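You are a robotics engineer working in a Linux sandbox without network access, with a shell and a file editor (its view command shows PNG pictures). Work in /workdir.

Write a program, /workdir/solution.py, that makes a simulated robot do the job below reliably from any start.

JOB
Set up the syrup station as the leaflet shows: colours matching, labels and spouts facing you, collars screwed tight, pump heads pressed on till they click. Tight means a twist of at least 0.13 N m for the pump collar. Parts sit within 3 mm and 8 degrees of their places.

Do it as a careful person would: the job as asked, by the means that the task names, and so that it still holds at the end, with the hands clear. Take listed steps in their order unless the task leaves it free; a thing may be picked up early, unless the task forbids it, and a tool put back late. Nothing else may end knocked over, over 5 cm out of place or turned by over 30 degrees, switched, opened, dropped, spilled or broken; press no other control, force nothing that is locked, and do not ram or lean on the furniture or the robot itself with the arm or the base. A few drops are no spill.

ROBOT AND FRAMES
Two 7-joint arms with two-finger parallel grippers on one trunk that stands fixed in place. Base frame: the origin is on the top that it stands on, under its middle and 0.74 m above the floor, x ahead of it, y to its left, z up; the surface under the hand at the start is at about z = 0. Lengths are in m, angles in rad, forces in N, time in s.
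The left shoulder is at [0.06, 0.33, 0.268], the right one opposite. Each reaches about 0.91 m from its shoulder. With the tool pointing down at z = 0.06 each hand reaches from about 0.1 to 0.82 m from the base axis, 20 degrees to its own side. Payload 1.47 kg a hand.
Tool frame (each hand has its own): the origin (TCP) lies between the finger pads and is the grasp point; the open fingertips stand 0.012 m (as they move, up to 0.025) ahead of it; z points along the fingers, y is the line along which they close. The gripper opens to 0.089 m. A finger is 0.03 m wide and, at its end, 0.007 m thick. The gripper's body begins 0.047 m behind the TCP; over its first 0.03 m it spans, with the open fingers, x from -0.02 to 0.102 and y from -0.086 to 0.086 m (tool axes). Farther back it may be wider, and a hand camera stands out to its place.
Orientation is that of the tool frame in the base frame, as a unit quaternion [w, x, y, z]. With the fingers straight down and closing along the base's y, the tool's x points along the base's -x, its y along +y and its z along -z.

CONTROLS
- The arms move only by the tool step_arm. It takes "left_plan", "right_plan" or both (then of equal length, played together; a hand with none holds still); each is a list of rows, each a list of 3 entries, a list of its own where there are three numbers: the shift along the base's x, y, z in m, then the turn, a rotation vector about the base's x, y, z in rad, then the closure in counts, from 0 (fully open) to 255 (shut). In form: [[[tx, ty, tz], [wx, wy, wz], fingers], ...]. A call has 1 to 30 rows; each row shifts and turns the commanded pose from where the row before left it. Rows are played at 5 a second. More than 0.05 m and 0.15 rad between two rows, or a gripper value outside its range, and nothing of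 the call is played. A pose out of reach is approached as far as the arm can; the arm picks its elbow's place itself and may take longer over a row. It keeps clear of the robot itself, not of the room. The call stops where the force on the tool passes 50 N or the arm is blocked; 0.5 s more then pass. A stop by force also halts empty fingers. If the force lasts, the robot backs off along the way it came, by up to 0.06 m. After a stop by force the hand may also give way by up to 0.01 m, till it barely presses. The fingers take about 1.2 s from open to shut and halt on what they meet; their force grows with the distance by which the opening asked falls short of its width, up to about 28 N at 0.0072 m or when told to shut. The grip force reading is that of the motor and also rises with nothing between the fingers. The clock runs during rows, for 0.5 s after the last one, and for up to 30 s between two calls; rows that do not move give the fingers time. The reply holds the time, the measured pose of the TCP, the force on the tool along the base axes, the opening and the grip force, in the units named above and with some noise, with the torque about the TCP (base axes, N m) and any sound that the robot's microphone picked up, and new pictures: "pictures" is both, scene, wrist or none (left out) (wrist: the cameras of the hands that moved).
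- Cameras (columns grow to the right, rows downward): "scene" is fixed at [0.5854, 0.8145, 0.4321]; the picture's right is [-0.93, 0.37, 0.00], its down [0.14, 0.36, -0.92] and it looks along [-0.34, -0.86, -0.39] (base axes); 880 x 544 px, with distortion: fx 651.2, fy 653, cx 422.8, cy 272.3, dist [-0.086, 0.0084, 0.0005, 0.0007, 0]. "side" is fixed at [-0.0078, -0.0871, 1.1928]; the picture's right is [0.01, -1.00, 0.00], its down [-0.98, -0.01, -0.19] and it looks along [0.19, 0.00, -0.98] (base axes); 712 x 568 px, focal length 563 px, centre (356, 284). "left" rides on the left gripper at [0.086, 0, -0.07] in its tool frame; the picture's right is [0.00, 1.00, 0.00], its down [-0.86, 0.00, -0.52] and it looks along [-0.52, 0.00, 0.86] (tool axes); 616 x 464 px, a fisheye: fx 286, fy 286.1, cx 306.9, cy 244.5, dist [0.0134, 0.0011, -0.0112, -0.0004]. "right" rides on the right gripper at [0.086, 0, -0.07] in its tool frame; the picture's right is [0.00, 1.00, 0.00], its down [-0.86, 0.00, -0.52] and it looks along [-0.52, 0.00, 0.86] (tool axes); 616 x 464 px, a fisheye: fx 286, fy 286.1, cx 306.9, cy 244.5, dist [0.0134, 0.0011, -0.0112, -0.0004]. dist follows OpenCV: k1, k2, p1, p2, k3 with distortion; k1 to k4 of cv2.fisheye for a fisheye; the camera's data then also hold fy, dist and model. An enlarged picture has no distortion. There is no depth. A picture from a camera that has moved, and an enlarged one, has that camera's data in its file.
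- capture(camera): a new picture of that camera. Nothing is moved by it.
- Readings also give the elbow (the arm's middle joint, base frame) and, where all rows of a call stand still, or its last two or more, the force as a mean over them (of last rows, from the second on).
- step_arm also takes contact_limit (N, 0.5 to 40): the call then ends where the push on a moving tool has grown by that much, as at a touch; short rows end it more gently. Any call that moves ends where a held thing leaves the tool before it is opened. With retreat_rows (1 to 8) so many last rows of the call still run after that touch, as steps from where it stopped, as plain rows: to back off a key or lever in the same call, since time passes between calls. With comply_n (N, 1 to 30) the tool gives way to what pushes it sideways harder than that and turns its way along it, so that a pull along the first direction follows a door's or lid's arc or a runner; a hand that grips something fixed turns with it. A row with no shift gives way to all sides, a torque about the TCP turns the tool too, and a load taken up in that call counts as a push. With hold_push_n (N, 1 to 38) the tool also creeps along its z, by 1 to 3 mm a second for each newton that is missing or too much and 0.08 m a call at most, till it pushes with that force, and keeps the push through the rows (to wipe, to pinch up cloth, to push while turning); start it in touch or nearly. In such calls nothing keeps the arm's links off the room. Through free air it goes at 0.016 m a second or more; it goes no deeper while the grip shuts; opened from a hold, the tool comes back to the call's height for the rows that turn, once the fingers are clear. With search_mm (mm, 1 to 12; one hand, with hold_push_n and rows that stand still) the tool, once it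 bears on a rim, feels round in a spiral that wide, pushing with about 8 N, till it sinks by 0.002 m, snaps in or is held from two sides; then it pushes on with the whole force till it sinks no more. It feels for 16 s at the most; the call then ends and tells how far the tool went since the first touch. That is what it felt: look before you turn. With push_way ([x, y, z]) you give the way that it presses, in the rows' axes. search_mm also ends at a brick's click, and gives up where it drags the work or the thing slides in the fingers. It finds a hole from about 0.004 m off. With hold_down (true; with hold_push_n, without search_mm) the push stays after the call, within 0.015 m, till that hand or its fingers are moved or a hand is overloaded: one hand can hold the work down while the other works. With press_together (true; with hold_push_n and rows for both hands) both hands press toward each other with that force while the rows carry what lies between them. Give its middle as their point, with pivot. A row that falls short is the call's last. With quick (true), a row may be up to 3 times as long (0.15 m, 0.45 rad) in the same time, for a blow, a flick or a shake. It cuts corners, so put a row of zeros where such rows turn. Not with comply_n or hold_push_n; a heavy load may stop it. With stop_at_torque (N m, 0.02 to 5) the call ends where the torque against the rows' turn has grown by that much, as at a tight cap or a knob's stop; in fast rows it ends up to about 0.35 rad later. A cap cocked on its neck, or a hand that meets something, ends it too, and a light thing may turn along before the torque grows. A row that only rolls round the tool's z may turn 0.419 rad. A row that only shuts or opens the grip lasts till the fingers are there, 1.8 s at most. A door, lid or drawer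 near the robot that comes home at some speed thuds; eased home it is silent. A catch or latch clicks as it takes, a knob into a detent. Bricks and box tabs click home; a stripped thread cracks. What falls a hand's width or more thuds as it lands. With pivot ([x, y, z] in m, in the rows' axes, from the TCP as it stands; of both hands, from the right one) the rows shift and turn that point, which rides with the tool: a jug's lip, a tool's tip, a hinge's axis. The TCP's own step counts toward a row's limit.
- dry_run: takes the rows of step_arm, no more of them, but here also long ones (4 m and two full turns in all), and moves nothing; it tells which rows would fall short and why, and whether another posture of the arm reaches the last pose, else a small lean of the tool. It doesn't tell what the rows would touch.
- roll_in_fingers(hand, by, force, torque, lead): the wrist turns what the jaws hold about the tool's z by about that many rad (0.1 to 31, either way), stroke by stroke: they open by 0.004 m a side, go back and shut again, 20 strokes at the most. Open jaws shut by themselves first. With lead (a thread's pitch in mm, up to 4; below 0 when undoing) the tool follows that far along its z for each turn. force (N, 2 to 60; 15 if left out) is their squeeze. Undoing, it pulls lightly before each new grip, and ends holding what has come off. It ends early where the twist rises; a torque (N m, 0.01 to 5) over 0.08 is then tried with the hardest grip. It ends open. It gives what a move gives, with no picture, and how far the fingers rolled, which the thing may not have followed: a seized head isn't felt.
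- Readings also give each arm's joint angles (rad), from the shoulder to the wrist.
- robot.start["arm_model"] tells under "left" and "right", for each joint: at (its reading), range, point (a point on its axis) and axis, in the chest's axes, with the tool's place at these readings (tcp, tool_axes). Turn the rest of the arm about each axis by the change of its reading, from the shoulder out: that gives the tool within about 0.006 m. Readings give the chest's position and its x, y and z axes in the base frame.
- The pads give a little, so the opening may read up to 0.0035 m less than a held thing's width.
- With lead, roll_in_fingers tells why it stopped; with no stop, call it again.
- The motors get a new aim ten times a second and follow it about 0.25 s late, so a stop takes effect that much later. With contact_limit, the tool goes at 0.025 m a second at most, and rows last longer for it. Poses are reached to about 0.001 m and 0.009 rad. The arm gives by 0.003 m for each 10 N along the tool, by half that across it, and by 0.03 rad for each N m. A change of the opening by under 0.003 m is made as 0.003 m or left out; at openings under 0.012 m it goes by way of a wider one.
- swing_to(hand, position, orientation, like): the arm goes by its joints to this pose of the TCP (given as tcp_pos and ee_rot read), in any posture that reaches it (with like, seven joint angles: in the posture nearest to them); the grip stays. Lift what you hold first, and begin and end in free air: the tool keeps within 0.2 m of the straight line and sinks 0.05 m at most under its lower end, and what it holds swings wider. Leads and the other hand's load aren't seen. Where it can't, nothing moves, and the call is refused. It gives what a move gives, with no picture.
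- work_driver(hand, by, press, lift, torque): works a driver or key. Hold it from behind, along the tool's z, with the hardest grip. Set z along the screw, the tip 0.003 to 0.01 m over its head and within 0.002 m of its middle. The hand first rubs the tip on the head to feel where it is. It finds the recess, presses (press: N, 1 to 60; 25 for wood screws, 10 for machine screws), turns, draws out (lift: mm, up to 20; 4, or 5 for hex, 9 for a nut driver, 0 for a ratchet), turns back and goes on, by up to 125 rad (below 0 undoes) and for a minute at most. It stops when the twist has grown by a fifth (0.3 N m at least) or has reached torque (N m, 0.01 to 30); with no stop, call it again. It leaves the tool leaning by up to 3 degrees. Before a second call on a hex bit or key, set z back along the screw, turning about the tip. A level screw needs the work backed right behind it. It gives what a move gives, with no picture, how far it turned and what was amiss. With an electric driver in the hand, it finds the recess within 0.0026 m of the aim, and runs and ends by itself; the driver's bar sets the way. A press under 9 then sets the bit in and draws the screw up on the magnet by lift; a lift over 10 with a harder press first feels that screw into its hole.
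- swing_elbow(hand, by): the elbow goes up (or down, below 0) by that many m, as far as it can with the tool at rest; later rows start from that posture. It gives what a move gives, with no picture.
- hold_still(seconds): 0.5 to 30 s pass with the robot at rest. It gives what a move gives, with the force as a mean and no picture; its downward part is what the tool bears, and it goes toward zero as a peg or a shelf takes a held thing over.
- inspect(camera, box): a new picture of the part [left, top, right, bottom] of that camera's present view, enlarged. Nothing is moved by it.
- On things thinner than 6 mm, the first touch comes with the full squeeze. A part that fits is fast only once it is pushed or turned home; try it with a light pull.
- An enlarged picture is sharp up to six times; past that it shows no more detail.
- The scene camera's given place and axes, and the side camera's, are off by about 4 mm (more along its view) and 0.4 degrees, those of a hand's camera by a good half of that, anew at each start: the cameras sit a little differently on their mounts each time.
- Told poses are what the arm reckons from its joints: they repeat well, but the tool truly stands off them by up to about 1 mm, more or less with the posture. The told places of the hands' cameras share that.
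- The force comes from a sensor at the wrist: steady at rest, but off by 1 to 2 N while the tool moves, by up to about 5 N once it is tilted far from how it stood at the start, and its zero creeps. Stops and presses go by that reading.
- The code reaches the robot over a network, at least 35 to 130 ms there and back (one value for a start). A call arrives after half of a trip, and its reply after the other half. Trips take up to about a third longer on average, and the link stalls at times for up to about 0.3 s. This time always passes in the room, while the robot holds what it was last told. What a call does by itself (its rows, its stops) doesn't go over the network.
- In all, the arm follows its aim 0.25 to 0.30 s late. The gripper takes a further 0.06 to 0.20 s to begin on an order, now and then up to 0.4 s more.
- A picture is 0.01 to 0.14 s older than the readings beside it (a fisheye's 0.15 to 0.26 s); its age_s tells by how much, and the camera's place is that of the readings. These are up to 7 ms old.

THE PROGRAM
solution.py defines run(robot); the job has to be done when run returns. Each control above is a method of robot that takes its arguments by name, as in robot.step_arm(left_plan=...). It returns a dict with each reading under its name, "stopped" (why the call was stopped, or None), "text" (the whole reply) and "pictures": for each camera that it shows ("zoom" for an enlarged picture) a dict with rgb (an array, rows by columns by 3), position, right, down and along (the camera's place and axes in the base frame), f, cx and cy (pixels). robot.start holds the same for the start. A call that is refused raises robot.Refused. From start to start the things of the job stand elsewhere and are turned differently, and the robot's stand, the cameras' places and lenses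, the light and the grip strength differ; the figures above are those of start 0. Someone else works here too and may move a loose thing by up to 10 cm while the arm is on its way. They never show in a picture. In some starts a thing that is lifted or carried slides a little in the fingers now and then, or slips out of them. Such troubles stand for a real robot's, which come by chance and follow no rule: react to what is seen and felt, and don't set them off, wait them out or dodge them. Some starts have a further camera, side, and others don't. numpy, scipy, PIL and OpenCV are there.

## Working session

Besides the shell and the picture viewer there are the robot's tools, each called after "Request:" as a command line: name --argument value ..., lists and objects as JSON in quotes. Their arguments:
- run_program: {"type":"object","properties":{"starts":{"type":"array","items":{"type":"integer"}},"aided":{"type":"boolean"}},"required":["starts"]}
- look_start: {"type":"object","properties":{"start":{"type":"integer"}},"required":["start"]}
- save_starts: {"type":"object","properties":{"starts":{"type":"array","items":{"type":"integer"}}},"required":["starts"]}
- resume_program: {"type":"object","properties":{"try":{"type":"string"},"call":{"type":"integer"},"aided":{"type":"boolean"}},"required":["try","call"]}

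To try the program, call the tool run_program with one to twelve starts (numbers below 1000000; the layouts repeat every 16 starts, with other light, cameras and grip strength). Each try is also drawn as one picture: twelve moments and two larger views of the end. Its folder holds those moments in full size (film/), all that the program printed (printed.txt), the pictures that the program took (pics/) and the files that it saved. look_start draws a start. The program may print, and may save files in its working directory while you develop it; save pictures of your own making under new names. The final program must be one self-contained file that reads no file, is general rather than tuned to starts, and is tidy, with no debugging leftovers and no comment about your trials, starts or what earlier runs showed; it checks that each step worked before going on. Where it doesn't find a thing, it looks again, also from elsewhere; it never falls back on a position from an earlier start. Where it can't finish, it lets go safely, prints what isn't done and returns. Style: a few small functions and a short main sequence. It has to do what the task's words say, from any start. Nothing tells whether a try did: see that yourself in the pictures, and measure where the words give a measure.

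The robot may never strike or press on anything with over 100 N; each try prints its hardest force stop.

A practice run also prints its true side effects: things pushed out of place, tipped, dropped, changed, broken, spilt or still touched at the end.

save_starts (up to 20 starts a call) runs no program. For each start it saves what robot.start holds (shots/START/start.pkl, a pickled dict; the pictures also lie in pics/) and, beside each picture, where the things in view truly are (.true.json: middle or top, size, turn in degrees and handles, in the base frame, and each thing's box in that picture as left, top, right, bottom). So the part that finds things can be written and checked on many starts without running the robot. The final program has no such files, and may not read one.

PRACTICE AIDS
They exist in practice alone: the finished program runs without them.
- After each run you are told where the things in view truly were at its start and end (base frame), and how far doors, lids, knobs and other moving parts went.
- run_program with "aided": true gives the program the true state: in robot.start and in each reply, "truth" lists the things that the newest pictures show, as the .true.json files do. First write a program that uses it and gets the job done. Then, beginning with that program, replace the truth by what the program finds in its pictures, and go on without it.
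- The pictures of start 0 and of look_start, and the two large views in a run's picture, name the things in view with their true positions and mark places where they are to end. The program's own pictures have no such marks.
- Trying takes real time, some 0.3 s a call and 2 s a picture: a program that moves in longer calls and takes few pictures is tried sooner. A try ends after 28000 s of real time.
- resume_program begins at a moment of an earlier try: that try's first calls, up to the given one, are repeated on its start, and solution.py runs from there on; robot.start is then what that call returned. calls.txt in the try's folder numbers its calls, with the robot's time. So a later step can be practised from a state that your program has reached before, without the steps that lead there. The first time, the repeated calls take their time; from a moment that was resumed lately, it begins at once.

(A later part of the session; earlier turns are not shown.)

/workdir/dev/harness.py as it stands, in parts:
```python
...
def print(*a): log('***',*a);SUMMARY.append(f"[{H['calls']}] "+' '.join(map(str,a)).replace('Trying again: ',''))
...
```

```bash
. /workdir/dev/env; cd /workdir; cat src/7_plan.py src/8_handling.py
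```

```text
# ---------------------------------------------------------------- choosing an arm, a grip and a way down

# A hold: the part's width, the openings before and after, the fingertips' height on the part, the hand's turns,
# how far above its final place the part is let go, and the places on it (ahead of and aside from its middle).
Hold = namedtuple("Hold", "width opening release tips yaws spare places", defaults=(range(0, 360, 30), 0, [(0, 0)]))
ALONG = (-0.018, -0.045, -0.075, 0.03, 0.07)  # behind a tray's middle, the camera has its near end in view
HOLDS = {
    "pan": Hold(0.003, 0.024, 0.016, 0.0045, (90, 270), 0.004, list(product(ALONG, (-0.0245, 0.0245)))),
    "grate": Hold(0.044, 0.062, 0.048, 0.009, (90, 270), 0.01, list(product(ALONG, [0]))),
    "bottle": Hold(0.056, 0.078, 0.064, 0.066, (0, 90, 180, 270)),
    "pump": Hold(0.018, 0.036, 0.028, 0.006),
    "collar": Hold(0.0355, 0.054, 0.045, 0.0035, range(0, 360, 15), 0.006),
    "head": Hold(0.028, 0.046, 0.038, 0.014, (0, 180, 20, 160, 200, 340), 0.0095),
}
BY_SOCKET = Hold(0.015, 0.034, 0.03, 0.0175)
TOPS = {"pan": 0.002, "grate": 0.02, "head": 0.0275}  # where the shut fingertips meet a part's middle
ENTRY = {"pan": 0.002, "grate": 0.002, "bottle": 0.032, "pump": 0.088, "collar": 0.044, "head": 0.002}
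PITCHES = (0, 0.25, -0.25, 0.4, -0.4, 0.55, -0.55, 0.7, -0.7)
SHIFTS = np.array([(0, 0, 0)] + [(reach * np.cos(angle), reach * np.sin(angle), 0)
                                 for reach in (0.05, 0.11) for angle in np.arange(8) * np.pi / 4])
SWIVELS = np.array([0, 0.5, -0.5, 1, -1])
DETOUR = 4  # the cost of setting a part down on its way

Way = namedtuple("Way", "cost arm at grip depth hover joints")
NO_WAY = Way(np.inf, *[None] * 6)


def cheapest(ways):
    return min(ways, key=lambda way: way.cost, default=NO_WAY)


def grips(hold, pitches=PITCHES, frame=np.eye(4)):
    """Tool poses for a hold in the part's frame, each with its cost, the plainest first."""
    options = []
    for pitch, (ahead, aside), yaw in product(pitches, hold.places, np.radians(hold.yaws)):
        pads = pose(yaw=yaw) @ downward(ahead, aside, hold.tips + 0.008 * np.cos(pitch) + 0.015 * abs(np.sin(pitch)), 0, pitch)
        cost = (12 if ahead else 2.5) * abs(pitch) + 12 * abs(ahead) + (ahead > 0)
        options.append((cost, frame @ pads @ pose(z=0.008 - fingertip(hold.width))))
    return sorted(options, key=lambda option: option[0])


def approach(scene, arm, thing, at, grip, widths, depth):
    """The best way down to a grip on a thing at a pose: from free air to depth above it, then straight down."""
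    tool, part = at @ grip, apply(at, skin_of(thing.kind))
    if norm(tool[:2, 3] - SHOULDERS[arm.side]) > 0.88:
        return NO_WAY
    nest = [] if misfit(at, thing.goal(), 0.025, np.pi) else thing.bases()
    hand = np.vstack([hand_skin(width) for width in widths])
    strangers = scene.fixtures() + scene.parked[arm] + scene.solids([thing, *nest])
    obstacles = strangers + [solid for base in nest for solid in base.solids()]
    own = [solid.moved(at) for solid in SHAPES[thing.kind]]
    if gaps(apply(tool, hand)[None], obstacles).min() < 0.002:
        return NO_WAY
    if arm.load is not thing and gap(apply(tool, hand_skin(max(widths))), own).min() < 0.001:
        return NO_WAY

    sag = 0.04 if thing.kind in TRAYS else 0
    lift = max(scene.free_height() + sag - min(part[:, 2].min(), tool[2, 3] - 0.025), depth)
    paths = np.tile(tool, (len(SHIFTS), 5, 1, 1))
    paths[..., :3, 3] += np.array([1, 0.67, 0.33, 0, 0])[:, None] * (SHIFTS[:, None] + [0, 0, lift - depth])
    paths[:, :4, 2, 3] += depth
    seeds = np.vstack([arm.posture(paths[:, 0], swivel) for swivel in SWIVELS])
    hovers, slack = arm.solve(np.tile(paths[:, 0], (len(SWIVELS), 1, 1)), seeds)
    lows, low_slack = arm.solve(np.tile(tool, (len(SWIVELS), 1, 1)), hovers[::len(SHIFTS)])
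    lows, slack = lows.repeat(len(SHIFTS), 0), np.minimum(slack, low_slack.repeat(len(SHIFTS)))
    repeats = sum(np.exp(-norm((tool - T)[:3] * [0.5, 0.5, 0.5, 12]) ** 2) for used, T in scene.tried if used is arm)
    costs = (3 * np.maximum(0.5 - slack, 0) + 0.08 * np.abs(lows[:, 6]) + 0.5 * np.abs(hovers[:, 2])
             + 5 * np.tile(norm(SHIFTS, axis=1), len(SWIVELS)) + 1.5 * repeats)
    costs[(slack < 0.05) | (np.abs(hovers - lows).max(1) > 1.5)] = np.inf

    bearing = gaps(part[None], obstacles)[0] < 0.003
    bearing[0] = bearing[len(strangers):] = True
    best = NO_WAY
    for index in np.argsort(costs)[:30]:
        if costs[index] >= best.cost:
            break
        path = paths[index % len(SHIFTS)]
        room = np.minimum(gaps(apply(path, hand), obstacles), arm.link_gaps(np.linspace(hovers[index], lows[index], 5), obstacles))
        carried = gaps(apply(path[:4] @ inverse(tool), part), obstacles).min(0)
        carried[1:1 + len(BARRED)] += 0.02  # a part may come nearer to a column than a hand
        carried[len(strangers):] += 0.02 * thing.placed
        room = np.minimum(room.min(0), carried)
        cost = costs[index] + 2 * norm(np.maximum(1 - room[~bearing] / 0.02, 0) ** 2)
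        if room.min() > 0.002 and cost < best.cost:
            best = Way(cost, arm, at, grip, depth, path[0], hovers[index])
    return best


def way_in(scene, arm, thing, grip, seat):
    """The best way to bring a part to a seat, with this grip on it."""
    hold, depth = HOLDS[thing.kind], 0.025
    if seat[2, 3] > 0.001:
        seat, depth = raised(seat, hold.spare), depth + ENTRY[thing.kind]
    return cheapest(approach(scene, arm, thing, seat @ turn, grip, (hold.width, hold.release), depth) for turn in turns(thing.kind))


def way_to_pick(scene, thing, at):
    """The best way to pick a part up from a pose, counting what it then costs to bring it to its place."""
    upright, best, onward = at[2, 2] > 0, NO_WAY, {}
    hold, depth = HOLDS[thing.kind] if upright else BY_SOCKET, 0.1 if thing.kind == "pump" else 0.035
    for (cost, grip), arm in product(grips(hold, frame=np.eye(4) if upright else UPSIDE_DOWN), scene.arms):
        if cost >= best.cost:
            break
        way = approach(scene, arm, thing, at, grip, (hold.width, hold.opening), depth)
        cost += way.cost + (0 if arm is scene.active else 0.2)
        if cost < best.cost and upright:
            key = arm, min(tuple((turn @ grip).round(3).flat) for turn in turns(thing.kind))
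            onward[key] = onward.get(key) or min(way_in(scene, arm, thing, grip, thing.goal()).cost, np.inf)
            cost += onward[key] if onward[key] < np.inf else DETOUR + 10 * (thing.kind == "pump")
        best = cheapest([best, way._replace(cost=cost)])
    return best


def way_to_work(scene, thing, hold):
    """The best way to come straight down on a part that is in its place."""
    return cheapest(approach(scene, arm, thing, thing.pose, grip, (hold.width, hold.opening), 0.03)
                    for (_, grip), arm in product(grips(hold, [0]), scene.arms))


def way_to_set_down(scene, arm):
    """A way to put the held part down where it can be taken with a better grip: a pump in the stand, others on the table."""
    thing, area = arm.load, WORK_AREA.moved(scene.rack.pose)
    places = [pose(x, y, 0, yaw) for x, y, _ in sorted(CELLS[::3], key=lambda cell: np.hypot(cell[0] - 0.25, cell[1]))
              for yaw in np.arange(0, 2 * np.pi / len(turns(thing.kind)), np.pi / 2)]
    others = TRUNK + scene.solids([thing])
    if thing.kind == "pump":
        places, others = [scene.stand.pose @ holder for holder in HOLDERS], scene.solids([thing, scene.stand])
    free = (at for at in places if gap(part := apply(at, skin_of(thing.kind)), others).min() > 0.035 > area.distance(part).max() + 0.08)
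    ways = (way_in(scene, arm, thing, inverse(arm.grasp), at) for at in islice(free, 120))
    best = NO_WAY
    for way in islice((way for way in ways if way.cost < np.inf), 8):
        best = cheapest([best, way._replace(cost=way.cost + min(way_to_pick(scene, thing, way.at).cost, 10))])
        if best.cost < 3:
            break
    return best


def any_posture(scene, arm, tool):
    """The easiest joint angles that hold the tool at a pose in free air, and their cost."""
    seeds = arm.posture(np.tile(tool, (60, 1, 1)), 0)
    seeds[:, 4:] = np.random.default_rng(0).uniform([-2.5, 0.3, -3], [2.5, 2.5, 3], (60, 3))
    joints, slack = arm.solve(np.tile(tool, (60, 1, 1)), seeds)
    room = arm.gaps(joints, hand_skin(OPEN)[::3], scene.fixtures() + scene.solids([arm.load])).min(1)
    costs = np.where((slack > 0.3) & (room > 0.03), norm(joints[:, [1, 4, 6]], axis=1), np.inf)
    return joints[costs.argmin()], costs.min()


def meeting(scene, giver):
    """Joint angles at which the hands face each other, level and 0.08 m short of passing the held part."""
    taker, options = scene.other(giver), []
    grip = grips(HOLDS[giver.load.kind], [0])[0][1] @ pose(z=-0.08)
    for x, turn in product((0.26, 0.34), FACES):
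        at = pose(x, 0, 0.4, roll=np.copysign(np.pi / 2, SHOULDERS[giver.side][1])) @ pose(yaw=turn)
        (give, cost), (take, more) = any_posture(scene, giver, at @ inverse(giver.grasp)), any_posture(scene, taker, at @ grip)
        options.append((cost + more, give, take))
    cost, give, take = min(options, key=lambda option: option[0])
    if cost == np.inf:
        raise Failed(f"there is no room to turn the {giver.load} over")
    return give, take


# ---------------------------------------------------------------- handling

def go_over(scene, thing, way, opening=None):
    """Takes the hand to the top of its way down, and checks that the rest of the way is in reach and clear."""
    if way.cost == np.inf:
        raise Failed(f"there is no room to handle the {thing}")
    arm, tool = way.arm, way.at @ way.grip
    scene.tried.append((arm, tool))
    if opening is not None:
        arm.jaws(opening)
    if not take_turn(scene, arm, way.joints):
        raise Failed(f"there is no way to the {thing}")
    rows = arm.rows_between(arm.aim, raised(tool, way.depth), 0.03) + arm.rows_between(raised(tool, way.depth), tool, 0.03)
    if "every row is in reach" not in scene.robot.dry_run(**{f"{arm.side}_plan": rows})["text"]:
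        raise Failed(f"the {arm.side} hand can't get down to the {thing}")
    scene.tried.pop()
    view = photograph(scene, arm)
    if arm.load:
        measure_load(scene, arm, view)
        if misfit(inverse(arm.grasp), way.grip, 0.008, 0.08):
            raise Failed(f"the {thing} has slid between the jaws")
    review(scene, arm, view)
    scene.tried.append((arm, tool))
    arm.way_out = way


def lower(arm, target, step=0.005):
    if not arm.move(target, step, contact_limit=6):
        raise Failed(f"the {arm.side} hand was stopped on its way down")


def notice_loss(arm):
    """Takes note of a part that is no longer between the jaws."""
    if arm.load and not holding(arm):
        print(f"The {arm.load} has slipped out of the jaws.")
        arm.load.found = False
        let_go(arm, hold_for(arm).opening)


def withdraw(arm):
    """Goes back up to free air, the way that the hand came down."""
    way, arm.way_out = arm.way_out, None
    notice_loss(arm)
    for _ in range(2 if way else 0):
        rise = max((way.at @ way.grip)[2, 3] + way.depth - arm.aim[2, 3], 0)
        arrived = arm.move(raised(arm.aim, rise), 0.01) and arm.move(way.hover, 0.025)
        notice_loss(arm)
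        if arrived:
            return


def hold_for(arm):
    """The hold that a hand has on its load."""
    return HOLDS[arm.load.kind] if arm.grasp[2, 2] < 0 else BY_SOCKET


def holding(arm):
    return abs(arm.width - hold_for(arm).width) < min(0.005, 0.6 * hold_for(arm).width)


def reach(scene, thing, way, opening):
    """Brings the jaws to their place on a thing, after a close look at it."""
    arm, landmark = way.arm, thing.landmark()
    go_over(scene, thing, way, opening)
    lower(arm, raised(way.at @ way.grip, way.depth))
    if not locate(scene, arm, photograph(scene, arm), landmark, landmark.pose, FLAT / 2):
        landmark.found = landmark.placed = False
    if not landmark.found or misfit(thing.pose, way.at, 0.012, 0.2):
        raise Failed(f"the {thing} is not where it was")
    lower(arm, raised(thing.pose @ way.grip, way.depth))
    lower(arm, raised(thing.pose @ way.grip, 0.012))
    lower(arm, thing.pose @ way.grip, 0.003)


def square_up(arm):
    """Turns the jaws till they lie flat on a bottle's faces. Askew, they close less far."""
    hold, way, before = HOLDS["bottle"], 1, np.inf
    for _ in range(4):
        askew = (arm.width - hold.width) / 0.035
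        if not 0.025 < askew < 0.4:
            return
        way, before = way if askew < before else -way, askew
        arm.jaws(hold.opening)
        arm.move(arm.aim @ arm.grasp @ pose(yaw=way * min(askew, 0.15)) @ inverse(arm.grasp), 0.01)
        arm.jaws(hold.width - 0.012)


def grip(arm, thing):
    arm.load = thing
    arm.grasp = arm.first_grasp = inverse(arm.aim) @ thing.pose
    hold = hold_for(arm)
    arm.jaws(max(hold.width - 0.012, 0))
    if thing.kind == "bottle":
        square_up(arm)
    if not holding(arm):
        let_go(arm, hold.opening)
        raise Failed(f"the jaws missed the {thing}")


def let_go(arm, opening):
    arm.load = None
    arm.jaws(opening)


def pick(scene, thing):
    way = way_to_pick(scene, thing, thing.pose)
    reach(scene, thing, way, (HOLDS[thing.kind] if thing.pose[2, 2] > 0 else BY_SOCKET).opening)
    grip(way.arm, thing)
    thing.placed = False


def hand_over(scene, giver):
    """Passes an upside-down part to the other hand, which comes from the opposite side and so has it the right way up."""
    thing, taker = giver.load, scene.other(giver)
    give, take = meeting(scene, giver)
    taker.jaws(HOLDS[thing.kind].opening)
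    if not (take_turn(scene, giver, give) and travel(scene, taker, take)):
        raise Failed(f"the hands can't meet to turn the {thing} over")
    measure_load(scene, giver, photograph(scene, giver))
    ready = taker.aim
    target = min((thing.pose @ grip for _, grip in grips(HOLDS[thing.kind], [0])), key=lambda T: norm(T - ready))
    try:
        lower(taker, target @ pose(z=-0.03))
        lower(taker, target, 0.003)
        grip(taker, thing)
        let_go(giver, BY_SOCKET.release)
    finally:
        taker.move(ready, 0.005)
    scene.active = giver


def set_down(scene, arm):
    """Puts the held part down out of its place."""
    thing, way = arm.load, way_to_set_down(scene, arm)
    go_over(scene, thing, way)
    lower(arm, raised(way.at @ inverse(arm.grasp), way.depth))
    lower(arm, raised(way.at @ inverse(arm.grasp), 0.006))
    arm.move(raised(way.at @ inverse(arm.grasp), -0.002), 0.0015, contact_limit=5)
    let_go(arm, HOLDS[thing.kind].release)


def line_up(scene, way):
    """Lines the held part up over its place, both seen in one picture. Gives the tool pose that seats it."""
    arm, thing, landmark = way.arm, way.arm.load, way.arm.load.base.landmark()
    offset, target = inverse(thing.goal()) @ way.at, way.at @ inverse(arm.grasp)
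    for _ in range(3):
        lower(arm, raised(target, way.depth))
        view = photograph(scene, arm)
        measure_load(scene, arm, view)
        if not locate(scene, arm, view, landmark, landmark.pose, FLAT / 3):
            raise Failed(f"the {landmark} can't be made out under the {thing}")
        target = thing.goal() @ offset @ inverse(arm.grasp)
        if not misfit(raised(target, way.depth), arm.aim, 0.002, 0.03):
            break
    lower(arm, raised(target, way.depth))
    return target


def seat(arm, target):
    """Lowers the held part till the tool is at the target; where it meets a rim, it feels for the way in."""
    kind = arm.load.kind
    lower(arm, raised(target, ENTRY[kind] + 0.005))
    arm.move(raised(target, -0.002 * (kind not in TRAYS)), 0.003 if kind == "pump" else 0.002, contact_limit=6)
    if kind == "head" or kind not in TRAYS and arm.tool[2, 3] > target[2, 3] + 0.003:
        arm.push(14 if kind == "head" else 7, search_mm=5)
    if arm.tool[2, 3] > target[2, 3] + (-0.001 if kind == "head" else 0.003):
        raise Failed(f"the {arm.load} did not go into its place")


def put(scene, arm):
    """Puts the held part in its place, or else down where it can be taken with a better grip."""
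    thing = arm.load
    if thing.setbacks:
        measure_load(scene, arm, photograph(scene, arm))
    way = way_in(scene, arm, thing, inverse(arm.grasp), thing.goal())
    if way.cost > DETOUR + 1:
        return set_down(scene, arm)
    go_over(scene, thing, way)
    seat(arm, line_up(scene, way))
    let_go(arm, HOLDS[thing.kind].release)
    height = {"collar": HOLDS["collar"].spare, "head": thing.pose[2, 3] - thing.goal()[2, 3]}.get(thing.kind, 0)
    thing.pose, thing.placed = raised(thing.goal(), height), True
    thing.faces = FACES[:4 * (thing.kind == "bottle")]
    if thing.kind not in TRAYS:
        check(scene, arm, thing)


def check(scene, arm, thing):
    """Makes sure by a picture from above that a part is at its place."""
    withdraw(arm)
    if not locate(scene, arm, photograph(scene, arm), thing, thing.pose, FLAT / 4) or not thing.is_seat(thing.pose):
        thing.found = thing.placed = False
        raise Failed(f"the {thing} does not sit right")


def poise(scene, thing):
    """Brings the shut fingertips to just above the middle of a part that is in its place. Gives the arm."""
    way = way_to_work(scene, thing, Hold(0, 0, 0, TOPS[thing.kind] + 0.013))
    reach(scene, thing, way, 0)
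    return way.arm


def proud(arm, thing):
    """How far a part stands above its place, felt with the shut fingertips."""
    level = thing.goal()[2, 3] + TOPS[thing.kind] + fingertip(0)
    arm.move(raised(arm.aim, level - 0.004 - arm.aim[2, 3]), 0.001, contact_limit=4)
    return arm.tool[2, 3] - level


def bed_in(scene, tray):
    """Feels whether a tray lies flat in its place, and rubs it in if it has caught on the rim."""
    arm = poise(scene, tray)
    for search in (3, 5, 0):
        if (height := proud(arm, tray)) < 0.0018 or not search:
            break
        arm.push(6, search_mm=search)
        arm.move(raised(arm.aim, 0.006), 0.003)
    if not -0.003 < height < 0.0018:
        tray.pose, tray.placed = raised(tray.goal(), max(height, 0)), False
        raise Failed(f"the {tray} does not lie flat")


def screw(scene, collar):
    """Screws a collar down till it is tight."""
    way = way_to_work(scene, collar, HOLDS["collar"])
    reach(scene, collar, way, HOLDS["collar"].opening)
    arm, start = way.arm, way.arm.tool[2, 3]
    reply = arm.read(scene.robot.roll_in_fingers(hand=arm.side, by=20, force=15, torque=0.2, lead=3))
    arm.aim = arm.tool
    arm.jaws(HOLDS["collar"].opening)
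    collar.pose = raised(collar.pose, arm.tool[2, 3] - start)
    if "rose to the torque" not in str(reply["stopped"]) or collar.pose[2, 3] > collar.goal()[2, 3] + 0.002:
        raise Failed("a collar is not tight yet")


def press(scene, head):
    """Presses a head, harder and harder, till it clicks."""
    arm = poise(scene, head)
    if proud(arm, head) > 0.002:
        for force in (12, 22, 30, 38):
            if "heard" in arm.push(force, 8):
                break
        arm.move(raised(arm.aim, 0.035), 0.005)
    height = proud(arm, head)
    head.pose = raised(head.pose, head.goal()[2, 3] + height - head.pose[2, 3])
    if height > 0.002:
        raise Failed(f"the {head} did not click")
    check(scene, arm, head)
```

```bash
. /workdir/dev/env; cd /workdir; cat src/9_main.py dev/harness.py dev/resume.py dev/sim.py dev/build.sh dev/lg dev/ed.py; ls runs dev
```

```text
# ---------------------------------------------------------------- the job

FINISHES = {"pan": bed_in, "grate": bed_in, "collar": screw, "head": press}


def advance(scene, part):
    """Does the next thing that a part needs: into a hand, the right way up, into its place, fast."""
    find(scene, scene.things)
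    if arm := scene.holder(part):
        (hand_over if hold_for(arm) is BY_SOCKET else put)(scene, arm)
    elif not part.sits():
        pick(scene, part)
    else:
        if part.kind in FINISHES:
            FINISHES[part.kind](scene, part)
        part.done = True


def do_step(scene, parts):
    """Does one step of the leaflet. A part that gives trouble is tried again after the others."""
    for _ in range(20 * len(parts)):
        part = min((part for part in parts if not part.done), key=lambda part: (not scene.holder(part), part.setbacks))
        try:
            advance(scene, part)
        except Failed as trouble:
            print(f"Trying again: {trouble}")
            part.setbacks += 1
        for arm in scene.arms:
            withdraw(arm)
        if part.done:
            scene.tried.clear()
        if all(part.done for part in parts):
            return
    raise Failed(f"giving up on the {part}")


def finish(scene):
    """Puts down whatever is still held and takes the hands clear."""
    for arm in scene.arms:
        with suppress(Failed):
            if arm.load:
                set_down(scene, arm)
        withdraw(arm)
    for arm in (scene.active, scene.other(scene.active)):
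        with suppress(Failed):
            park(scene, arm)


def run(robot):
    scene = Scene(robot)
    try:
        for arm in scene.arms:
            arm.move(raised(arm.tool, max(VIEW_HEIGHT - arm.tool[2, 3], 0)))
        find(scene, [scene.rack])
        for arm in (scene.active, scene.other(scene.active)):
            calibrate(scene, arm)
        for parts in scene.steps:
            do_step(scene, parts)
    except Failed as trouble:
        print(f"Stopped: {trouble}")
    finish(scene)
    left = [str(part) for parts in scene.steps for part in parts if not part.done]
    print("Not done: " + ", ".join(left) if left else "The syrup station is set up.")


# ======================================================== DEV HARNESS
import pickle, time, hashlib, traceback, base64, sys
np.set_printoptions(precision=1, suppress=True, linewidth=200)
KIND={'syrup rack':'rack','pump stand':'stand','leaflet':'leaflet','drip pan':'pan','drip grate':'grate','syrup pump':'pump','pump collar':'collar','pump head':'head'}
H=dict(calls=0,time=0,truth=[],fits=[],states={},scene=None,events=[])
def true_pose(t):
    k=KIND.get(t['name'],'bottle');T=pose(*t['centre'][:2],t['foot_top_z'][0],np.radians(t['yaw']+90))
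    if k=='head': T=T@pose(0.0225)
    if k=='pump': T=T@pose(z=0.088)
    return k,T
_print=print;LOG=open('log.txt','w');SUMMARY=[]
def log(*a): _print(f"[{H['calls']} {H['time']:.0f}s]",*a,file=LOG,flush=True)
def print(*a): log('***',*a);SUMMARY.append(f"[{H['calls']}] "+' '.join(map(str,a)).replace('Trying again: ',''))
def off_truth(thing,T):
    c=[(norm(U[:3,3]-T[:3,3]),U,t) for t in H['truth'] for k,U in [true_pose(t)] if k==thing.kind]
    if not c: return 'no truth'
    d,U,t=min(c,key=lambda x:x[0]);n=SYMMETRY.get(thing.kind,1);a=(heading(T)-heading(U)+np.pi/n)%(2*np.pi/n)-np.pi/n
    return f"err {(T-U)[:3,3]*1e3} "+(f"{np.degrees(a):.1f}deg " if n<12 else '')+(f"tilt {t['tilt']}" if t['tilt'] else '')+(' !!' if d>.003 and thing.kind!='leaflet' else '')
class Proxy:
    def __init__(s,r,start): s._r=r;s.start=start;s.Refused=r.Refused
    def __getattr__(s,name):
        f=getattr(s._r,name)
        def call(**k):
            H['calls']+=1
            try: r=f(**k)
            except s._r.Refused as e: H['calls']-=1;log('REFUSED',name,str(e)[:200],np.array(k.get('like',0))*10,np.array(k.get('position',0))*1e3);raise
            H['time']=r.get('time',H['time'])
            if 'hold_push_n' in k or name=='roll_in_fingers': log('PUSH',k.get('hold_push_n'),k.get('search_mm'),[np.array(r[a+'_tcp_pos'])*1e3 for a in('left','right') if a+'_plan' in k],[x for x in r['text'].split('\n') if not x.startswith(('left_','right_','chest','time'))],[np.array(r[a+'_contact_force']) for a in('left','right') if a+'_plan' in k])
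            if name=='capture' and 'truth' in r: H['truth']=r['truth']
            if r.get('stopped') or 'heard' in r or 'out of reach' in r['text'] or name=='dry_run' and 'every row' not in r['text']:
                log(name,'stopped:',str(r.get('stopped')).replace('the force on the tool changed by as much as was asked','touch').split(';')[0],'heard:',r.get('heard'),[np.array(r[a+'_contact_force']) for a in('left','right') if a+'_plan' in k and a+'_contact_force' in r],r['text'][:300] if name=='dry_run' or 'out of reach' in r['text'] else '')
            return r
        return call
def flat_solids(ss): return [(s.low,s.high,s.radius,s.at,s.profile) for s in ss]
def flat_view(v): return dict(pic={k:x for k,x in v.picture.items() if k!='rgb'},key=hashlib.md5(np.ascontiguousarray(v.picture['rgb']).tobytes()).hexdigest(),camera=v.camera,mount=v.mount,blinds=flat_solids(v.blinds))
_fit=fit
def fit(views,thing,start,freedom,others=(),pivot=None,slop=np.zeros(6)):
    r=_fit(views,thing,start,freedom,others,pivot,slop);who=[sys._getframe(i).f_code.co_name for i in range(1,7)]
    H['fits'].append(dict(call=H['calls'],who=who,kind=thing.kind,colour=thing.colour,placed=thing.placed,views=[flat_view(v) for v in views],start=start,freedom=freedom,others=flat_solids(others),pivot=pivot,slop=slop,result=r,truth=H['truth']))
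    H['last']=r
    return r
_photograph=photograph
def photograph(scene,arm):
    v=_photograph(scene,arm);H['events'].append(dict(call=H['calls'],view=flat_view(v),truth=H['truth'],who=sys._getframe(1).f_code.co_name,state=state_of(scene)));return v
_match=match
def match(*a,**k):
    H['match']=_match(*a,**k);return H['match']
_locate=locate
def locate(scene,arm,view,thing,T,*a,**k):
    ok=_locate(scene,arm,view,thing,T,*a,**k);U,share=H['match'][:2]
    log(' ',sys._getframe(1).f_code.co_name,'locate',arm.side[0],thing,'ok' if ok else 'NO',f'{share:.2f} at',U[:3,3]*1e3,'moved',(U-T)[:3,3]*1e3,off_truth(thing,U));return ok
_measure_load=measure_load
def measure_load(scene,arm,view,*a,**k):
    G=arm.grasp
    try: return _measure_load(scene,arm,view,*a,**k)
    finally:
        U=arm.load.pose;log('  load',arm.load,' '.join('%.2f'%f['result'][1] for f in H['fits'] if f['call']==H['calls'] and 'measure_load' in f['who'][:3]),'shift',(arm.grasp-G)[:3,3]*1e3,'turn',np.degrees(Rotation.from_matrix(arm.grasp[:3,:3]@G[:3,:3].T).as_rotvec()),'width %.1f'%(arm.width*1e3),off_truth(arm.load,U))
def traced(name,before=None,after=None):
    f=globals()[name]
    def g(*a,**k):
        if before: log(name,before(*a,**k))
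        t=time.process_time();r=f(*a,**k)
        if after: log(name,'->',after(r,*a,**k),'cpu %.1f'%(time.process_time()-t))
        return r
    globals()[name]=g
def way_text(w):
    if w.cost==np.inf: return 'NONE'
    T=w.at@w.grip;return f"{w.arm.side[0]} c{w.cost:.1f} pitch{np.degrees(np.arccos(min(1,-T[2,2]))):.0f} sw{w.joints[2]:.1f} sh{norm(w.hover[:2,3]-T[:2,3])*100:.0f} at {T[:3,3]*1e3}"
def state_of(S):
    ix=lambda t:None if t is None else S.things.index(t)
    return dict(things=[{k:(list(v) if k=='faces' else v.copy() if isinstance(v,np.ndarray) else v) for k,v in vars(t).items() if k not in('base',)} for t in S.things],active=S.arms.index(S.active),
                arms=[dict(load=ix(a.load),**{k:getattr(a,k) for k in('closure','grasp','first_grasp','aim','mount','mount_error','tool','joints','width')}) for a in S.arms])
_advance=advance
def advance(scene,part):
    H['scene']=scene;H['states'][H['calls']]=state_of(scene);log('==== advance',part,scene.things.index(part),'cpu %.0f'%time.process_time())
    if STOP and STOP(scene,part): raise KeyboardInterrupt
    return _advance(scene,part)
traced('go_over',lambda S,t,w,*a,**k:f'{t} {way_text(w)}')
traced('choose_view',None,lambda r,S,*a,**k:f'{S.active.side} {S.active.tool[:3,3]*1e3} yaw {np.degrees(heading(S.active.tool)):.0f}')
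traced('calibrate',None,lambda r,S,a:f"{a.side} share {H['last'][1]:.2f} mount {a.mount_error[:3,3]*1e3} {Rotation.from_matrix(a.mount_error[:3,:3]).as_rotvec()*1e3} rack {off_truth(S.rack,S.rack.pose)}")
traced('read_label',None,lambda r,S,a,v,b:f"{b} faces {len(b.faces)} found {b.found} "+(str([round(np.degrees(heading(inverse(true_pose(t)[1])@b.pose))) for t in H['truth'] if 'bottle' in t['name'] and norm(np.array(t['centre'][:2])-b.pose[:2,3])<.02]) if not b.faces else ''))
traced('grip',None,lambda r,a,t:f'width {a.width*1e3:.1f}')
traced('proud',None,lambda r,a,t:f'{t} {r*1e3:.1f} force {a.force}')
traced('seat',None,lambda r,a,T:f"tool-target {(a.tool-T)[:3,3]*1e3} force {a.force}")
STOP=None;RESUME=None
_run=run
def run(robot):
    start=robot.start
    if RESUME:
        saved=pickle.loads(base64.b64decode(RESUME));start=dict(saved['start'],**{k:v for k,v in robot.start.items() if k!='pictures'});H['calls']=saved['call']
    P=Proxy(robot,start);H['truth']=start.get('truth',[])
    keep={k:v for k,v in start.items() if k!='pictures'};keep['pictures']={c:dict(p,rgb=np.zeros_like(p['rgb'])[:,:,:0]) for c,p in start['pictures'].items() if c in('left','right')}
    try:
        if not RESUME: return _run(P)
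        S=Scene(P);st=saved['state'];S.active=S.arms[st['active']]
        for t,d in zip(S.things,st['things']): vars(t).update({k:v for k,v in d.items() if k not in('tone','seat')})
        for a,d in zip(S.arms,st['arms']): vars(a).update(d);a.load=None if d['load'] is None else S.things[d['load']]
        S.parked={S.other(a):a.body(berths(S,a)[0]) for a in S.arms}
        try:
            for parts in S.steps: do_step(S,parts)
        except Failed as e: print('Stopped:',e)
        finish(S);print('left',[str(p) for ps in S.steps for p in ps if not p.done])
    except KeyboardInterrupt: log('stop asked')
    except Exception: print(traceback.format_exc()[-1200:])
    finally:
        pickle.dump(dict(fits=H['fits'],events=H['events'],states=H['states'],start=keep),open('log.pkl','wb'));log('end cpu %.0f'%time.process_time());_print(' | '.join(SUMMARY)[-700:])
"""usage: resume.py RUN CALL  -> /tmp/resume.py (append after harness)"""
import sys,pickle,base64
d=pickle.load(open(f'/workdir/runs/{sys.argv[1]}/log.pkl','rb'));c=int(sys.argv[2])
open('/tmp/resume.py','w').write('RESUME=%r\n'%base64.b64encode(pickle.dumps(dict(start=d['start'],call=c,state=d['states'][c]))))
"""offline end-to-end run: kinematic fake + vision stubbed by truth. usage: sim.py verbose layouts..."""
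from fake import *
import time,builtins
np.set_printoptions(precision=2,suppress=True,linewidth=200)
g=module();G=type('G',(),{})();vars(G).update(g);globals().update({k:v for k,v in g.items() if not k.startswith('__')})
LAY=pickle.load(open('/workdir/dev/layouts.pkl','rb'))
class World(Fake):
    def __init__(s,n,lay=None):
        super().__init__(g,n);s.items=[[k,c,T.copy()] for k,c,T in lay or LAY[n]];s.held={};s.widths={};s.clock=0
        cs=iter(COLOURS)
        for it in s.items:
            if it[0]=='head': it[1]=next(cs)
    def tool(s,n): return s.arms[n].forward(s.q[n][None])[0][0]
    def reply(s,**k):
        for n,(it,grasp) in s.held.items(): it[2]=s.tool(n)@grasp
        return super().reply(**k)
    def swing_to(s,hand,position,orientation,like):
        s.clock+=2+np.abs(np.array(like)-s.q[hand]).max();return super().swing_to(hand,position,orientation,like)
    def step_arm(s,**k):
        extra={};n=[n for n in s.arms if n+'_plan' in k][0];T=s.tool(n);c=k[n+'_plan'][0][2]
        under=[it for it in s.items if it[0] in TOPS and norm(it[2][:2,3]-T[:2,3])<.01 and s.w[n]<.002 and n not in s.held]
        top=max([it[2][2,3]+TOPS[it[0]]+.025 for it in under],default=-1)
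        if 'search_mm' in k: k={n+'_plan':[[[0,0,-.003],[0,0,0],c]]}
        elif 'hold_push_n' in k:
            for it in under: it[2][2,3]=.1595;extra=dict(heard='snap')
            k={n+'_plan':[[[0,0,.1595+.0525-T[2,3]],[0,0,0],c]]}
        elif T[2,3]+sum(r[0][2] for r in k[n+'_plan'])<top: k={n+'_plan':[[[0,0,top-T[2,3]],[0,0,0],c]]};extra=dict(stopped='touch')
        super().step_arm(**k)
        for n in s.arms:
            if n+'_plan' not in k: continue
            rows=k[n+'_plan'];s.clock+=.8+sum(max(.2,norm(r[0])/.025*('contact_limit' in k)) for r in rows);T=s.tool(n)
            if n in s.held:
                it=s.held[n][0];w=s.widths[n]
                if s.w[n]>w:
                    del s.held[n];hs=np.array(dict(pan=[0,.01],grate=[0,.014],pump=[.1,.132],collar=[0,.127],head=[0,.163]).get(it[0],[0,.01]))
                    if not s.held: it[2][2,3]=hs[np.abs(hs-it[2][2,3]).argmin()]
                else: s.w[n]=w
            elif not np.any(rows[0][0]) and not np.any(rows[0][1]):
                tip=apply(T,np.array([[0,0,.018]]));d,it=min(((gap(apply(inverse(it[2]),tip),SHAPES[it[0]])[0],it) for it in s.items if it[0] in HOLDS),key=lambda x:x[0])
                w=BY_SOCKET.width if it[0]=='head' and apply(inverse(it[2]),tip)[0,2]<.012 else HOLDS[it[0]].width
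                if d<.008 and s.w[n]<w: s.held[n]=it,inverse(T)@it[2];s.w[n]=s.widths[n]=w
        return s.reply(**extra)
    def roll_in_fingers(s,hand,**k):
        T=s.tool(hand);s.clock+=60;it=min((it for it in s.items if it[0]=='collar'),key=lambda it:norm(it[2][:3,3]-T[:3,3]));d=it[2][2,3]-.121;it[2][2,3]-=d
        s.step_arm(**{hand+'_plan':[[[0,0,-d],[0,0,0],100]]});return s.reply(stopped='the twist at the wrist rose to the torque asked for')
    def inspect(s,camera,box): return dict(pictures={'zoom':s.capture(camera)['pictures'][camera]})
W=None
def candidates(thing): return [it[2] for it in W.items if it[0]==thing.kind and it[1]==thing.colour]
def fit(views,thing,start,freedom,others=(),pivot=None,slop=None):
    n=SYMMETRY.get(thing.kind,1)*(30 if SYMMETRY.get(thing.kind)==12 else 1)
    for T in candidates(thing):
        if norm(T[:3,3]-start[:3,3])<max(3*freedom[0],.005) and T[2,2]*start[2,2]>=0 and (thing.placed or views[-1].shows(apply(T,skin_of(thing.kind)),others).mean()>.1):
            T=min((T@pose(yaw=y) for y in np.arange(n)*2*np.pi/n),key=lambda U:norm(U-start))
            if not misfit(T,start,1,.5): return T,.9,np.eye(4)
    return start,0.,np.eye(4)
def spots(view,thing,others): return [(1,pose(*T[:2,3],0,heading(T)+(np.pi/2 if thing.kind=='bottle' else 0))) for T in candidates(thing) if norm(T[:3,3]-view.eye)<.66 and view.shows(apply(T,skin_of(thing.kind)),others).mean()>.6]
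def label_contrast(view,face): return float(any(it[0]=='bottle' and not misfit(it[2],face,.02,.3) for it in W.items))
g.update(fit=fit,spots=spots,label_contrast=label_contrast)
def desc(w):
    if w.cost==np.inf: return 'NONE'
    T=w.at@w.grip;return f"{w.arm.side[0]} c{w.cost:.1f} p{np.degrees(np.arccos(min(1,-T[2,2]))):.0f} sw{w.joints[2]:.1f} sh{norm(w.hover[:2,3]-T[:2,3])*100:.0f} {T[:2,3]}"
OUT=[]
def go_over(S,t,w,*a):
    if VERB or w.cost>4.5: OUT.append(f'{t}: {desc(w)}')
    return G.go_over(S,t,w,*a)
def travel(S,a,q):
    ok=G.travel(S,a,q)
    if not ok and VERB: OUT.append(f'no travel {a.side} {a.joints} -> {q}')
    return ok
g['travel']=travel;g['go_over']=go_over;g['print']=lambda *a:OUT.append(' '.join(map(str,a)).replace('Trying again','!'))
def play(n,lay=None):
    global W;W=World(n,lay);t0=time.time();OUT.clear();g['viewpoints'].cache_clear()
    try: g['run'](W)
    finally: print(f'{n} cpu {time.time()-t0:.0f} calls {W.calls} sim {W.clock:.0f}',*OUT[:None if VERB else 8],sep='\n   ' if VERB else ' | ',flush=True)
VERB=0
if __name__=='__main__':
    VERB=int(sys.argv[1])
    for n in sys.argv[2:]: play(int(n))
#!/bin/sh
cd /workdir && cat src/[0-9]*.py "$@" > solution.py && python -c "import ast;ast.parse(open('solution.py').read())" && wc -l solution.py
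#!/bin/sh
# usage: lg RUN FROM TO [width]
grep -v read_label /workdir/runs/$1/log.txt | awk -F'[[ ]' -v a=$2 -v b=$3 '$2>=a && $2<=b' | sed -e 's/ cpu [0-9.]*$//' -e 's/heard: None//' -e 's/array//g' -e 's/step_arm stopped: stopped//' -e 's/  */ /g' | cut -c1-${4:-170}
def sub(f,a,b):
    f='/workdir/src/'+[x for x in __import__('os').listdir('/workdir/src') if x.startswith(str(f))][0] if isinstance(f,int) else f
    s=open(f).read();assert s.count(a)==1,(f,a,s.count(a));open(f,'w').write(s.replace(a,b))
def between(f,a,b,new):
    f='/workdir/src/'+[x for x in __import__('os').listdir('/workdir/src') if x.startswith(str(f))][0] if isinstance(f,int) else f
    s=open(f).read();i=s.index(a);j=s.index(b,i+1) if b else len(s);open(f,'w').write(s[:i]+new+s[j:])
dev:
bench.py
build.sh
common.py
data.py
ed.py
env
fake.py
fitrack.py
harness.py
layouts.pkl
lg
lib0.py
lib1.py
logs.py
m0.png
m1.png
m2.png
m3.png
mk_layouts.py
model14.py
plan.py
resume.py
sim.py
t.png
t_big.py
t_big2.py
t_fit.py
t_label.py
t_leaf.py
t_load.py
t_plan.py
t_probe.py
t_scan.py
t_shape.py
t_sheet.py
t_spots.py
t_survey.py
t_swing.py
viz.py

runs:
002_start1
003_start0
004_start0
004_start4
005_start0
006_start14
007_start14
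008_start14
009_start14
010_start14
011_start14
012_start13
013_start16
013_start17
013_start18
013_start19
014_start16
014_start17
014_start18
014_start19
014_start20
014_start21
014_start22
014_start23
014_start24
014_start26
014_start27
014_start29
015_start0
015_start14
015_start3
016_start0
017_start0
017_start1
017_start14
017_start3
018_start0
018_start1
018_start14
018_start3
019_start0
019_start14
019_start3
019_start4
020_start0
020_start1
020_start14
020_start3
020_start4
020_start5
020_start7
020_start9
021_start5
022_start5
023_start5
cal16.pkl
cal17.pkl
cal18.pkl
cal19.pkl
cal20.pkl
cal21.pkl
cal23.pkl
cal26.pkl
```

```bash
. /workdir/dev/env; cd /workdir; nproc; free -g; ls runs/020_start5 runs/020_start4; for r in runs/01[789]_* runs/020_*; do echo "$r last: $(tail -1 $r/log.txt | cut -c1-14) grips: $(grep -c '] grip ->' $r/log.txt)"; grep -E "slipped|has slid|leaves|left the|no longer in" $r/log.txt | cut -c1-150 | head -8; done
```

```text
1
               total        used        free      shared  buff/cache   available
Mem:               3           0           3           0           0           3
Swap:              0           0           0
runs/020_start4:
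calls.txt
film
film.png
index.pkl
log.pkl
log.txt
pics
printed.txt
solution.py

runs/020_start5:
log.txt
pics
printed.txt
solution.py
runs/017_start0 last: [11 16s] end c grips: 0
runs/017_start1 last: [8 12s] end cp grips: 0
runs/017_start14 last: [8 14s] end cp grips: 0
runs/017_start3 last: [12 21s] end c grips: 0
runs/018_start0 last: [513 858s] end grips: 2
runs/018_start1 last: [274 480s] end grips: 1
[109 146s] step_arm stopped: stopped in row 5 (left hand): the held thing left the tool; the commanded pose is now the measured one heard: None [array
runs/018_start14 last: [574 964s] end grips: 9
[292 460s] *** Trying again: no longer in its place: green bottle
[314 499s] *** Trying again: no longer in its place: green bottle
runs/018_start3 last: [514 715s] end grips: 10
runs/019_start0 last: [307 424s] end grips: 6
[307 424s] *** Trying again: the pump has slid between the jaws
runs/019_start14 last: [351 494s] end grips: 5
[126 166s] *** Trying again: no longer in its place: red bottle
runs/019_start3 last: [243 410s] end grips: 5
[121 180s] step_arm stopped: stopped in row 18 (right hand): the held thing left the tool heard: thud [array([-0.4,  0.1, -0.1])] 
[123 183s] *** The pan has slipped out of the jaws.
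[141 210s] step_arm stopped: stopped in row 7 (right hand): the held thing left the tool heard: thud [array([-0.4,  0.2, -0.6])] 
[141 210s] *** The pan has slipped out of the jaws.
[239 407s] swing_to stopped: stopped (right hand): the held thing left the tool heard: None [] 
[239 407s] *** Trying again: the right arm was stopped on its way: stopped (right hand): the held thing left the tool; the commanded pose is now the m
[239 407s] *** The grate has slipped out of the jaws.
[243 410s] swing_to stopped: stopped (right hand): the held thing left the tool heard: None [] 
runs/019_start4 last: [598 944s] end grips: 6
[109 156s] *** Trying again: the pan has slid between the jaws
runs/020_start0 last: [217 389s]   l grips: 3
runs/020_start1 last: [214 364s] go_ grips: 3
runs/020_start14 last: [191 357s] cho grips: 0
runs/020_start3 last: [253 322s] === grips: 1
runs/020_start4 last: [1021 2248s] e grips: 15
[116 174s] *** Trying again: the pan has slid between the jaws
runs/020_start5 last: [1171 2248s] c grips: 7
[736 1389s] step_arm stopped: stopped in row 5 (left hand): the held thing left the tool heard: None [array([-0.1,  0.3,  0.5])] 
[736 1389s] *** The yellow bottle has slipped out of the jaws.
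runs/020_start7 last: [199 367s] === grips: 2
runs/020_start9 last: [602 1106s] re grips: 5
```

```bash
. /workdir/dev/env; cd /workdir; tail -5 runs/020_start4/log.txt | cut -c1-200; echo; tail -4 runs/020_start5/log.txt | cut -c1-200; cat runs/020_start5/printed.txt | tail -3 | cut -c1-300; tail -3 runs/020_start4/calls.txt | cut -c1-200; ls -la --time-style=full-iso runs/020_*/log.txt | cut -c25-; dev/lg 018_start1 100 125; dev/lg 019_start3 115 145; dev/lg 020_start5 728 745
```

```text
[1012 2232s] step_arm stopped: stopped in row 18 (left hand): touch heard: None [array([-0.8, -0.1,  0.8])] 
[1012 2232s] proud -> yellow head -0.3 force [-0.8 -0.1  0.8] cpu 0.0
[1017 2237s]   check locate l yellow head ok 0.85 at [ 346.2 -137.1  159.2] moved [-0.1  0.4  0. ] err [-1.3  0.1 -0.8] -0.4deg 
[1021 2248s] *** The syrup station is set up.
[1021 2248s] end cpu 454

[1167 2232s]   scan locate l yellow head ok 0.80 at [580.5 159.3   0. ] moved [-0.2  0.5  0. ] err [-1.2 -0.5  0. ] -0.4deg 
[1168 2232s]   scan locate l collar ok 0.89 at [604. 231.   0.] moved [-0.2  0.1  0. ] err [-1. -1.  0.] 
[1169 2232s]   scan locate l collar ok 0.99 at [231.4 362.3   0. ] moved [2.1 0.3 0. ] err [-3.6  0.3  0. ]  !!
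[1171 2248s] choose_view -> left [139.9 -59.4 359.8] yaw 45 cpu 0.7
1019 2244.1 s swing_to
1020 2246.3 s swing_to
1021 2248.1 s swing_to
  6833 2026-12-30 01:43:31.788250204 +0000 runs/020_start0/log.txt
  7718 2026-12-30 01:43:24.268249929 +0000 runs/020_start1/log.txt
  7307 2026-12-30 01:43:36.287710448 +0000 runs/020_start14/log.txt
 12362 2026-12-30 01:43:36.824250388 +0000 runs/020_start3/log.txt
 34576 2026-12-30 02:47:45.192391043 +0000 runs/020_start4/log.txt
 35289 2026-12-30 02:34:22.684361712 +0000 runs/020_start5/log.txt
  6284 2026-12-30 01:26:52.016213663 +0000 runs/020_start7/log.txt
 20225 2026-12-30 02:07:55.556303704 +0000 runs/020_start9/log.txt
[104 141s] load pan 0.63 shift [-1. 0.3 -2.9] turn [-0.1 -0.2 0.5] width 3.1 err [ 2. -3.7 32.8] 0.4deg tilt 19 !!
[104 141s] seat locate l rack ok 0.80 at [397.7 167.3 0. ] moved [ 0.3 -1. 0. ] err [ 0.7 -0.7 0. ] 0.0deg 
[107 144s] load pan 0.61 shift [-0.1 0. -0.5] turn [-0. -0.2 -0.1] width 3.1 err [ 1. -3.8 30.9] 0.1deg tilt 17 !!
[107 144s] seat locate l rack ok 0.90 at [397.5 167.5 0. ] moved [-0.2 0.2 0. ] err [ 0.5 -0.5 0. ] 0.0deg 
[109 146s] in row 5 (left hand): the held thing left the tool; the commanded pose is now the measured one [([0.3, 0.5, 0.5])] 
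[109 146s] *** Trying again: the left hand was stopped on its way down
[111 149s] ==== advance pan 7
[114 154s] choose_view -> left [380. 300.5 360.1] yaw -45
[117 159s] choose_view -> left [139.6 -60.4 359.8] yaw 0
[121 166s] choose_view -> left [500.1 418.9 360.1] yaw 0
[125 173s] choose_view -> left [139.8 -59.5 360.5] yaw 45
[115 169s] ==== advance pan 7
[115 169s] go_over pan r c1.0 pitch14 sw0.0 sh0 at [ 484.5 -402.2 35.9]
[120 176s] load pan 0.81 0.81 0.79 0.80 0.82 0.81 0.39 shift [-0.9 0.3 -0.4] turn [-0. -0. 0.] width 2.9 err [-0.2 2.1 2. ] -0.1deg tilt 1
[121 180s] in row 18 (right hand): the held thing left the tool heard: thud [([-0.4, 0.1, -0.1])] 
[121 180s] *** Trying again: the right hand was stopped on its way down
[123 183s] *** The pan has slipped out of the jaws.
[123 183s] ==== advance pan 7
[126 184s] scan locate r pan ok 0.94 at [ 459.7 -377.3 0. ] moved [-0.6 -2.2 0. ] err [-0.3 1.7 0. ] 0.2deg 
[126 184s] go_over pan r c1.7 pitch14 sw0.0 sh0 at [ 484.2 -355. 35.9]
[135 202s] reach locate r pan ok 0.86 at [ 460.7 -378.9 0. ] moved [ 0.9 -1.7 0. ] err [0.7 0.1 0. ] 0.0deg 
[139 207s] grip -> width 2.9
[141 210s] in row 7 (right hand): the held thing left the tool heard: thud [([-0.4, 0.2, -0.6])] 
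[141 210s] *** The pan has slipped out of the jaws.
[141 210s] ==== advance pan 7
[144 211s] scan locate r pan ok 0.77 at [ 463.3 -375.3 0. ] moved [ 0.4 -0.5 0. ] err [1.3 0.7 0. ] -0.1deg 
[144 211s] go_over pan l c2.4 pitch29 sw0.0 sh5 at [ 486. -321.4 37.1]
[730 1379s] reach locate l yellow bottle ok 0.88 at [555.6 471.7 0. ] moved [-0.4 -0.2 0. ] err [-0.4 1.7 0. ] 0.3deg 
[734 1386s] grip -> width 56.2
[736 1389s] in row 5 (left hand): the held thing left the tool [([-0.1, 0.3, 0.5])] 
[736 1389s] *** The yellow bottle has slipped out of the jaws.
[739 1393s] ==== advance yellow bottle 5
[742 1398s] choose_view -> left [379.5 179.7 360. ] yaw -45
[745 1405s] choose_view -> left [139.3 -59.5 360. ] yaw 45
```

```bash
. /workdir/dev/env; cd /workdir; head -3 runs/020_start4/calls.txt; python - <<'E'
import re,collections
L=[l.split() for l in open('runs/020_start4/calls.txt') if l[0].isdigit()]
t=0;C=collections.Counter();N=collections.Counter()
for l in L:
    if len(l)<4 or l[2]!='s': continue
    u=float(l[1]);C[l[3]]+=u-t;N[l[3]]+=1;t=u
for k in C: print(k,N[k],round(C[k]))
E
grep "==== advance" runs/020_start4/log.txt | cut -c1-60 | tr '\n' ';' | sed 's/==== advance//g'; ls runs/020_start4/pics | wc -l
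```

```text
1 0.9 s step_arm
2 1.9 s step_arm
3 3.1 s hold_still
step_arm 334 1114
hold_still 140 212
capture 140 62
inspect 151 92
swing_to 214 580
dry_run 39 11
roll_in_fingers 3 177
[47 69s]  pan 7 cpu 9;[111 167s]  pan 7 cpu 32;[116 174s]  pan 7 cpu 32;[132 196s]  pan 7 cpu 33;[154 241s]  grate 6 cpu 34;[176 281s]  grate 6 cpu 34;[190 333s]  grate 6 cpu 180;[214 382s]  red bottle 3 cpu 180;[226 403s]  green bottle 4 cpu 238;[241 428s]  green bottle 4 cpu 239;[259 455s]  green bottle 4 cpu 240;[322 530s]  yellow bottle 5 cpu 259;[381 630s]  yellow bottle 5 cpu 276;[401 663s]  yellow bottle 5 cpu 277;[407 672s]  red bottle 3 cpu 279;[428 713s]  red bottle 3 cpu 280;[457 768s]  red bottle 3 cpu 282;[464 777s]  green bottle 4 cpu 284;[464 777s]  pump 8 cpu 284;[479 804s]  pump 8 cpu 285;[505 839s]  pump 8 cpu 288;[505 839s]  pump 9 cpu 288;[525 882s]  pump 9 cpu 290;[550 917s]  pump 9 cpu 293;[550 917s]  pump 10 cpu 293;[565 945s]  pump 10 cpu 293;[590 981s]  pump 10 cpu 296;[590 981s]  collar 14 cpu 296;[612 1055s]  collar 14 cpu 324;[632 1209s]  collar 14 cpu 347;[653 1332s]  collar 15 cpu 349;[676 1380s]  collar 15 cpu 350;[696 1421s]  collar 15 cpu 351;[718 1522s]  collar 16 cpu 352;[731 1563s]  collar 16 cpu 372;[756 1613s]  collar 16 cpu 377;[779 1656s]  collar 16 cpu 379;[801 1751s]  red head 11 cpu 380;[817 1781s]  red head 11 cpu 383;[837 1818s]  red head 11 cpu 384;[865 1872s]  green head 12 cpu 384;[887 1916s]  green head 12 cpu 385;[907 1972s]  green head 12 cpu 448;[934 2067s]  yellow head 13 cpu 449;[950 2097s]  yellow head 13 cpu 450;[964 2128s]  yellow head 13 cpu 450;[988 2179s]  yellow head 13 cpu 452;590
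```

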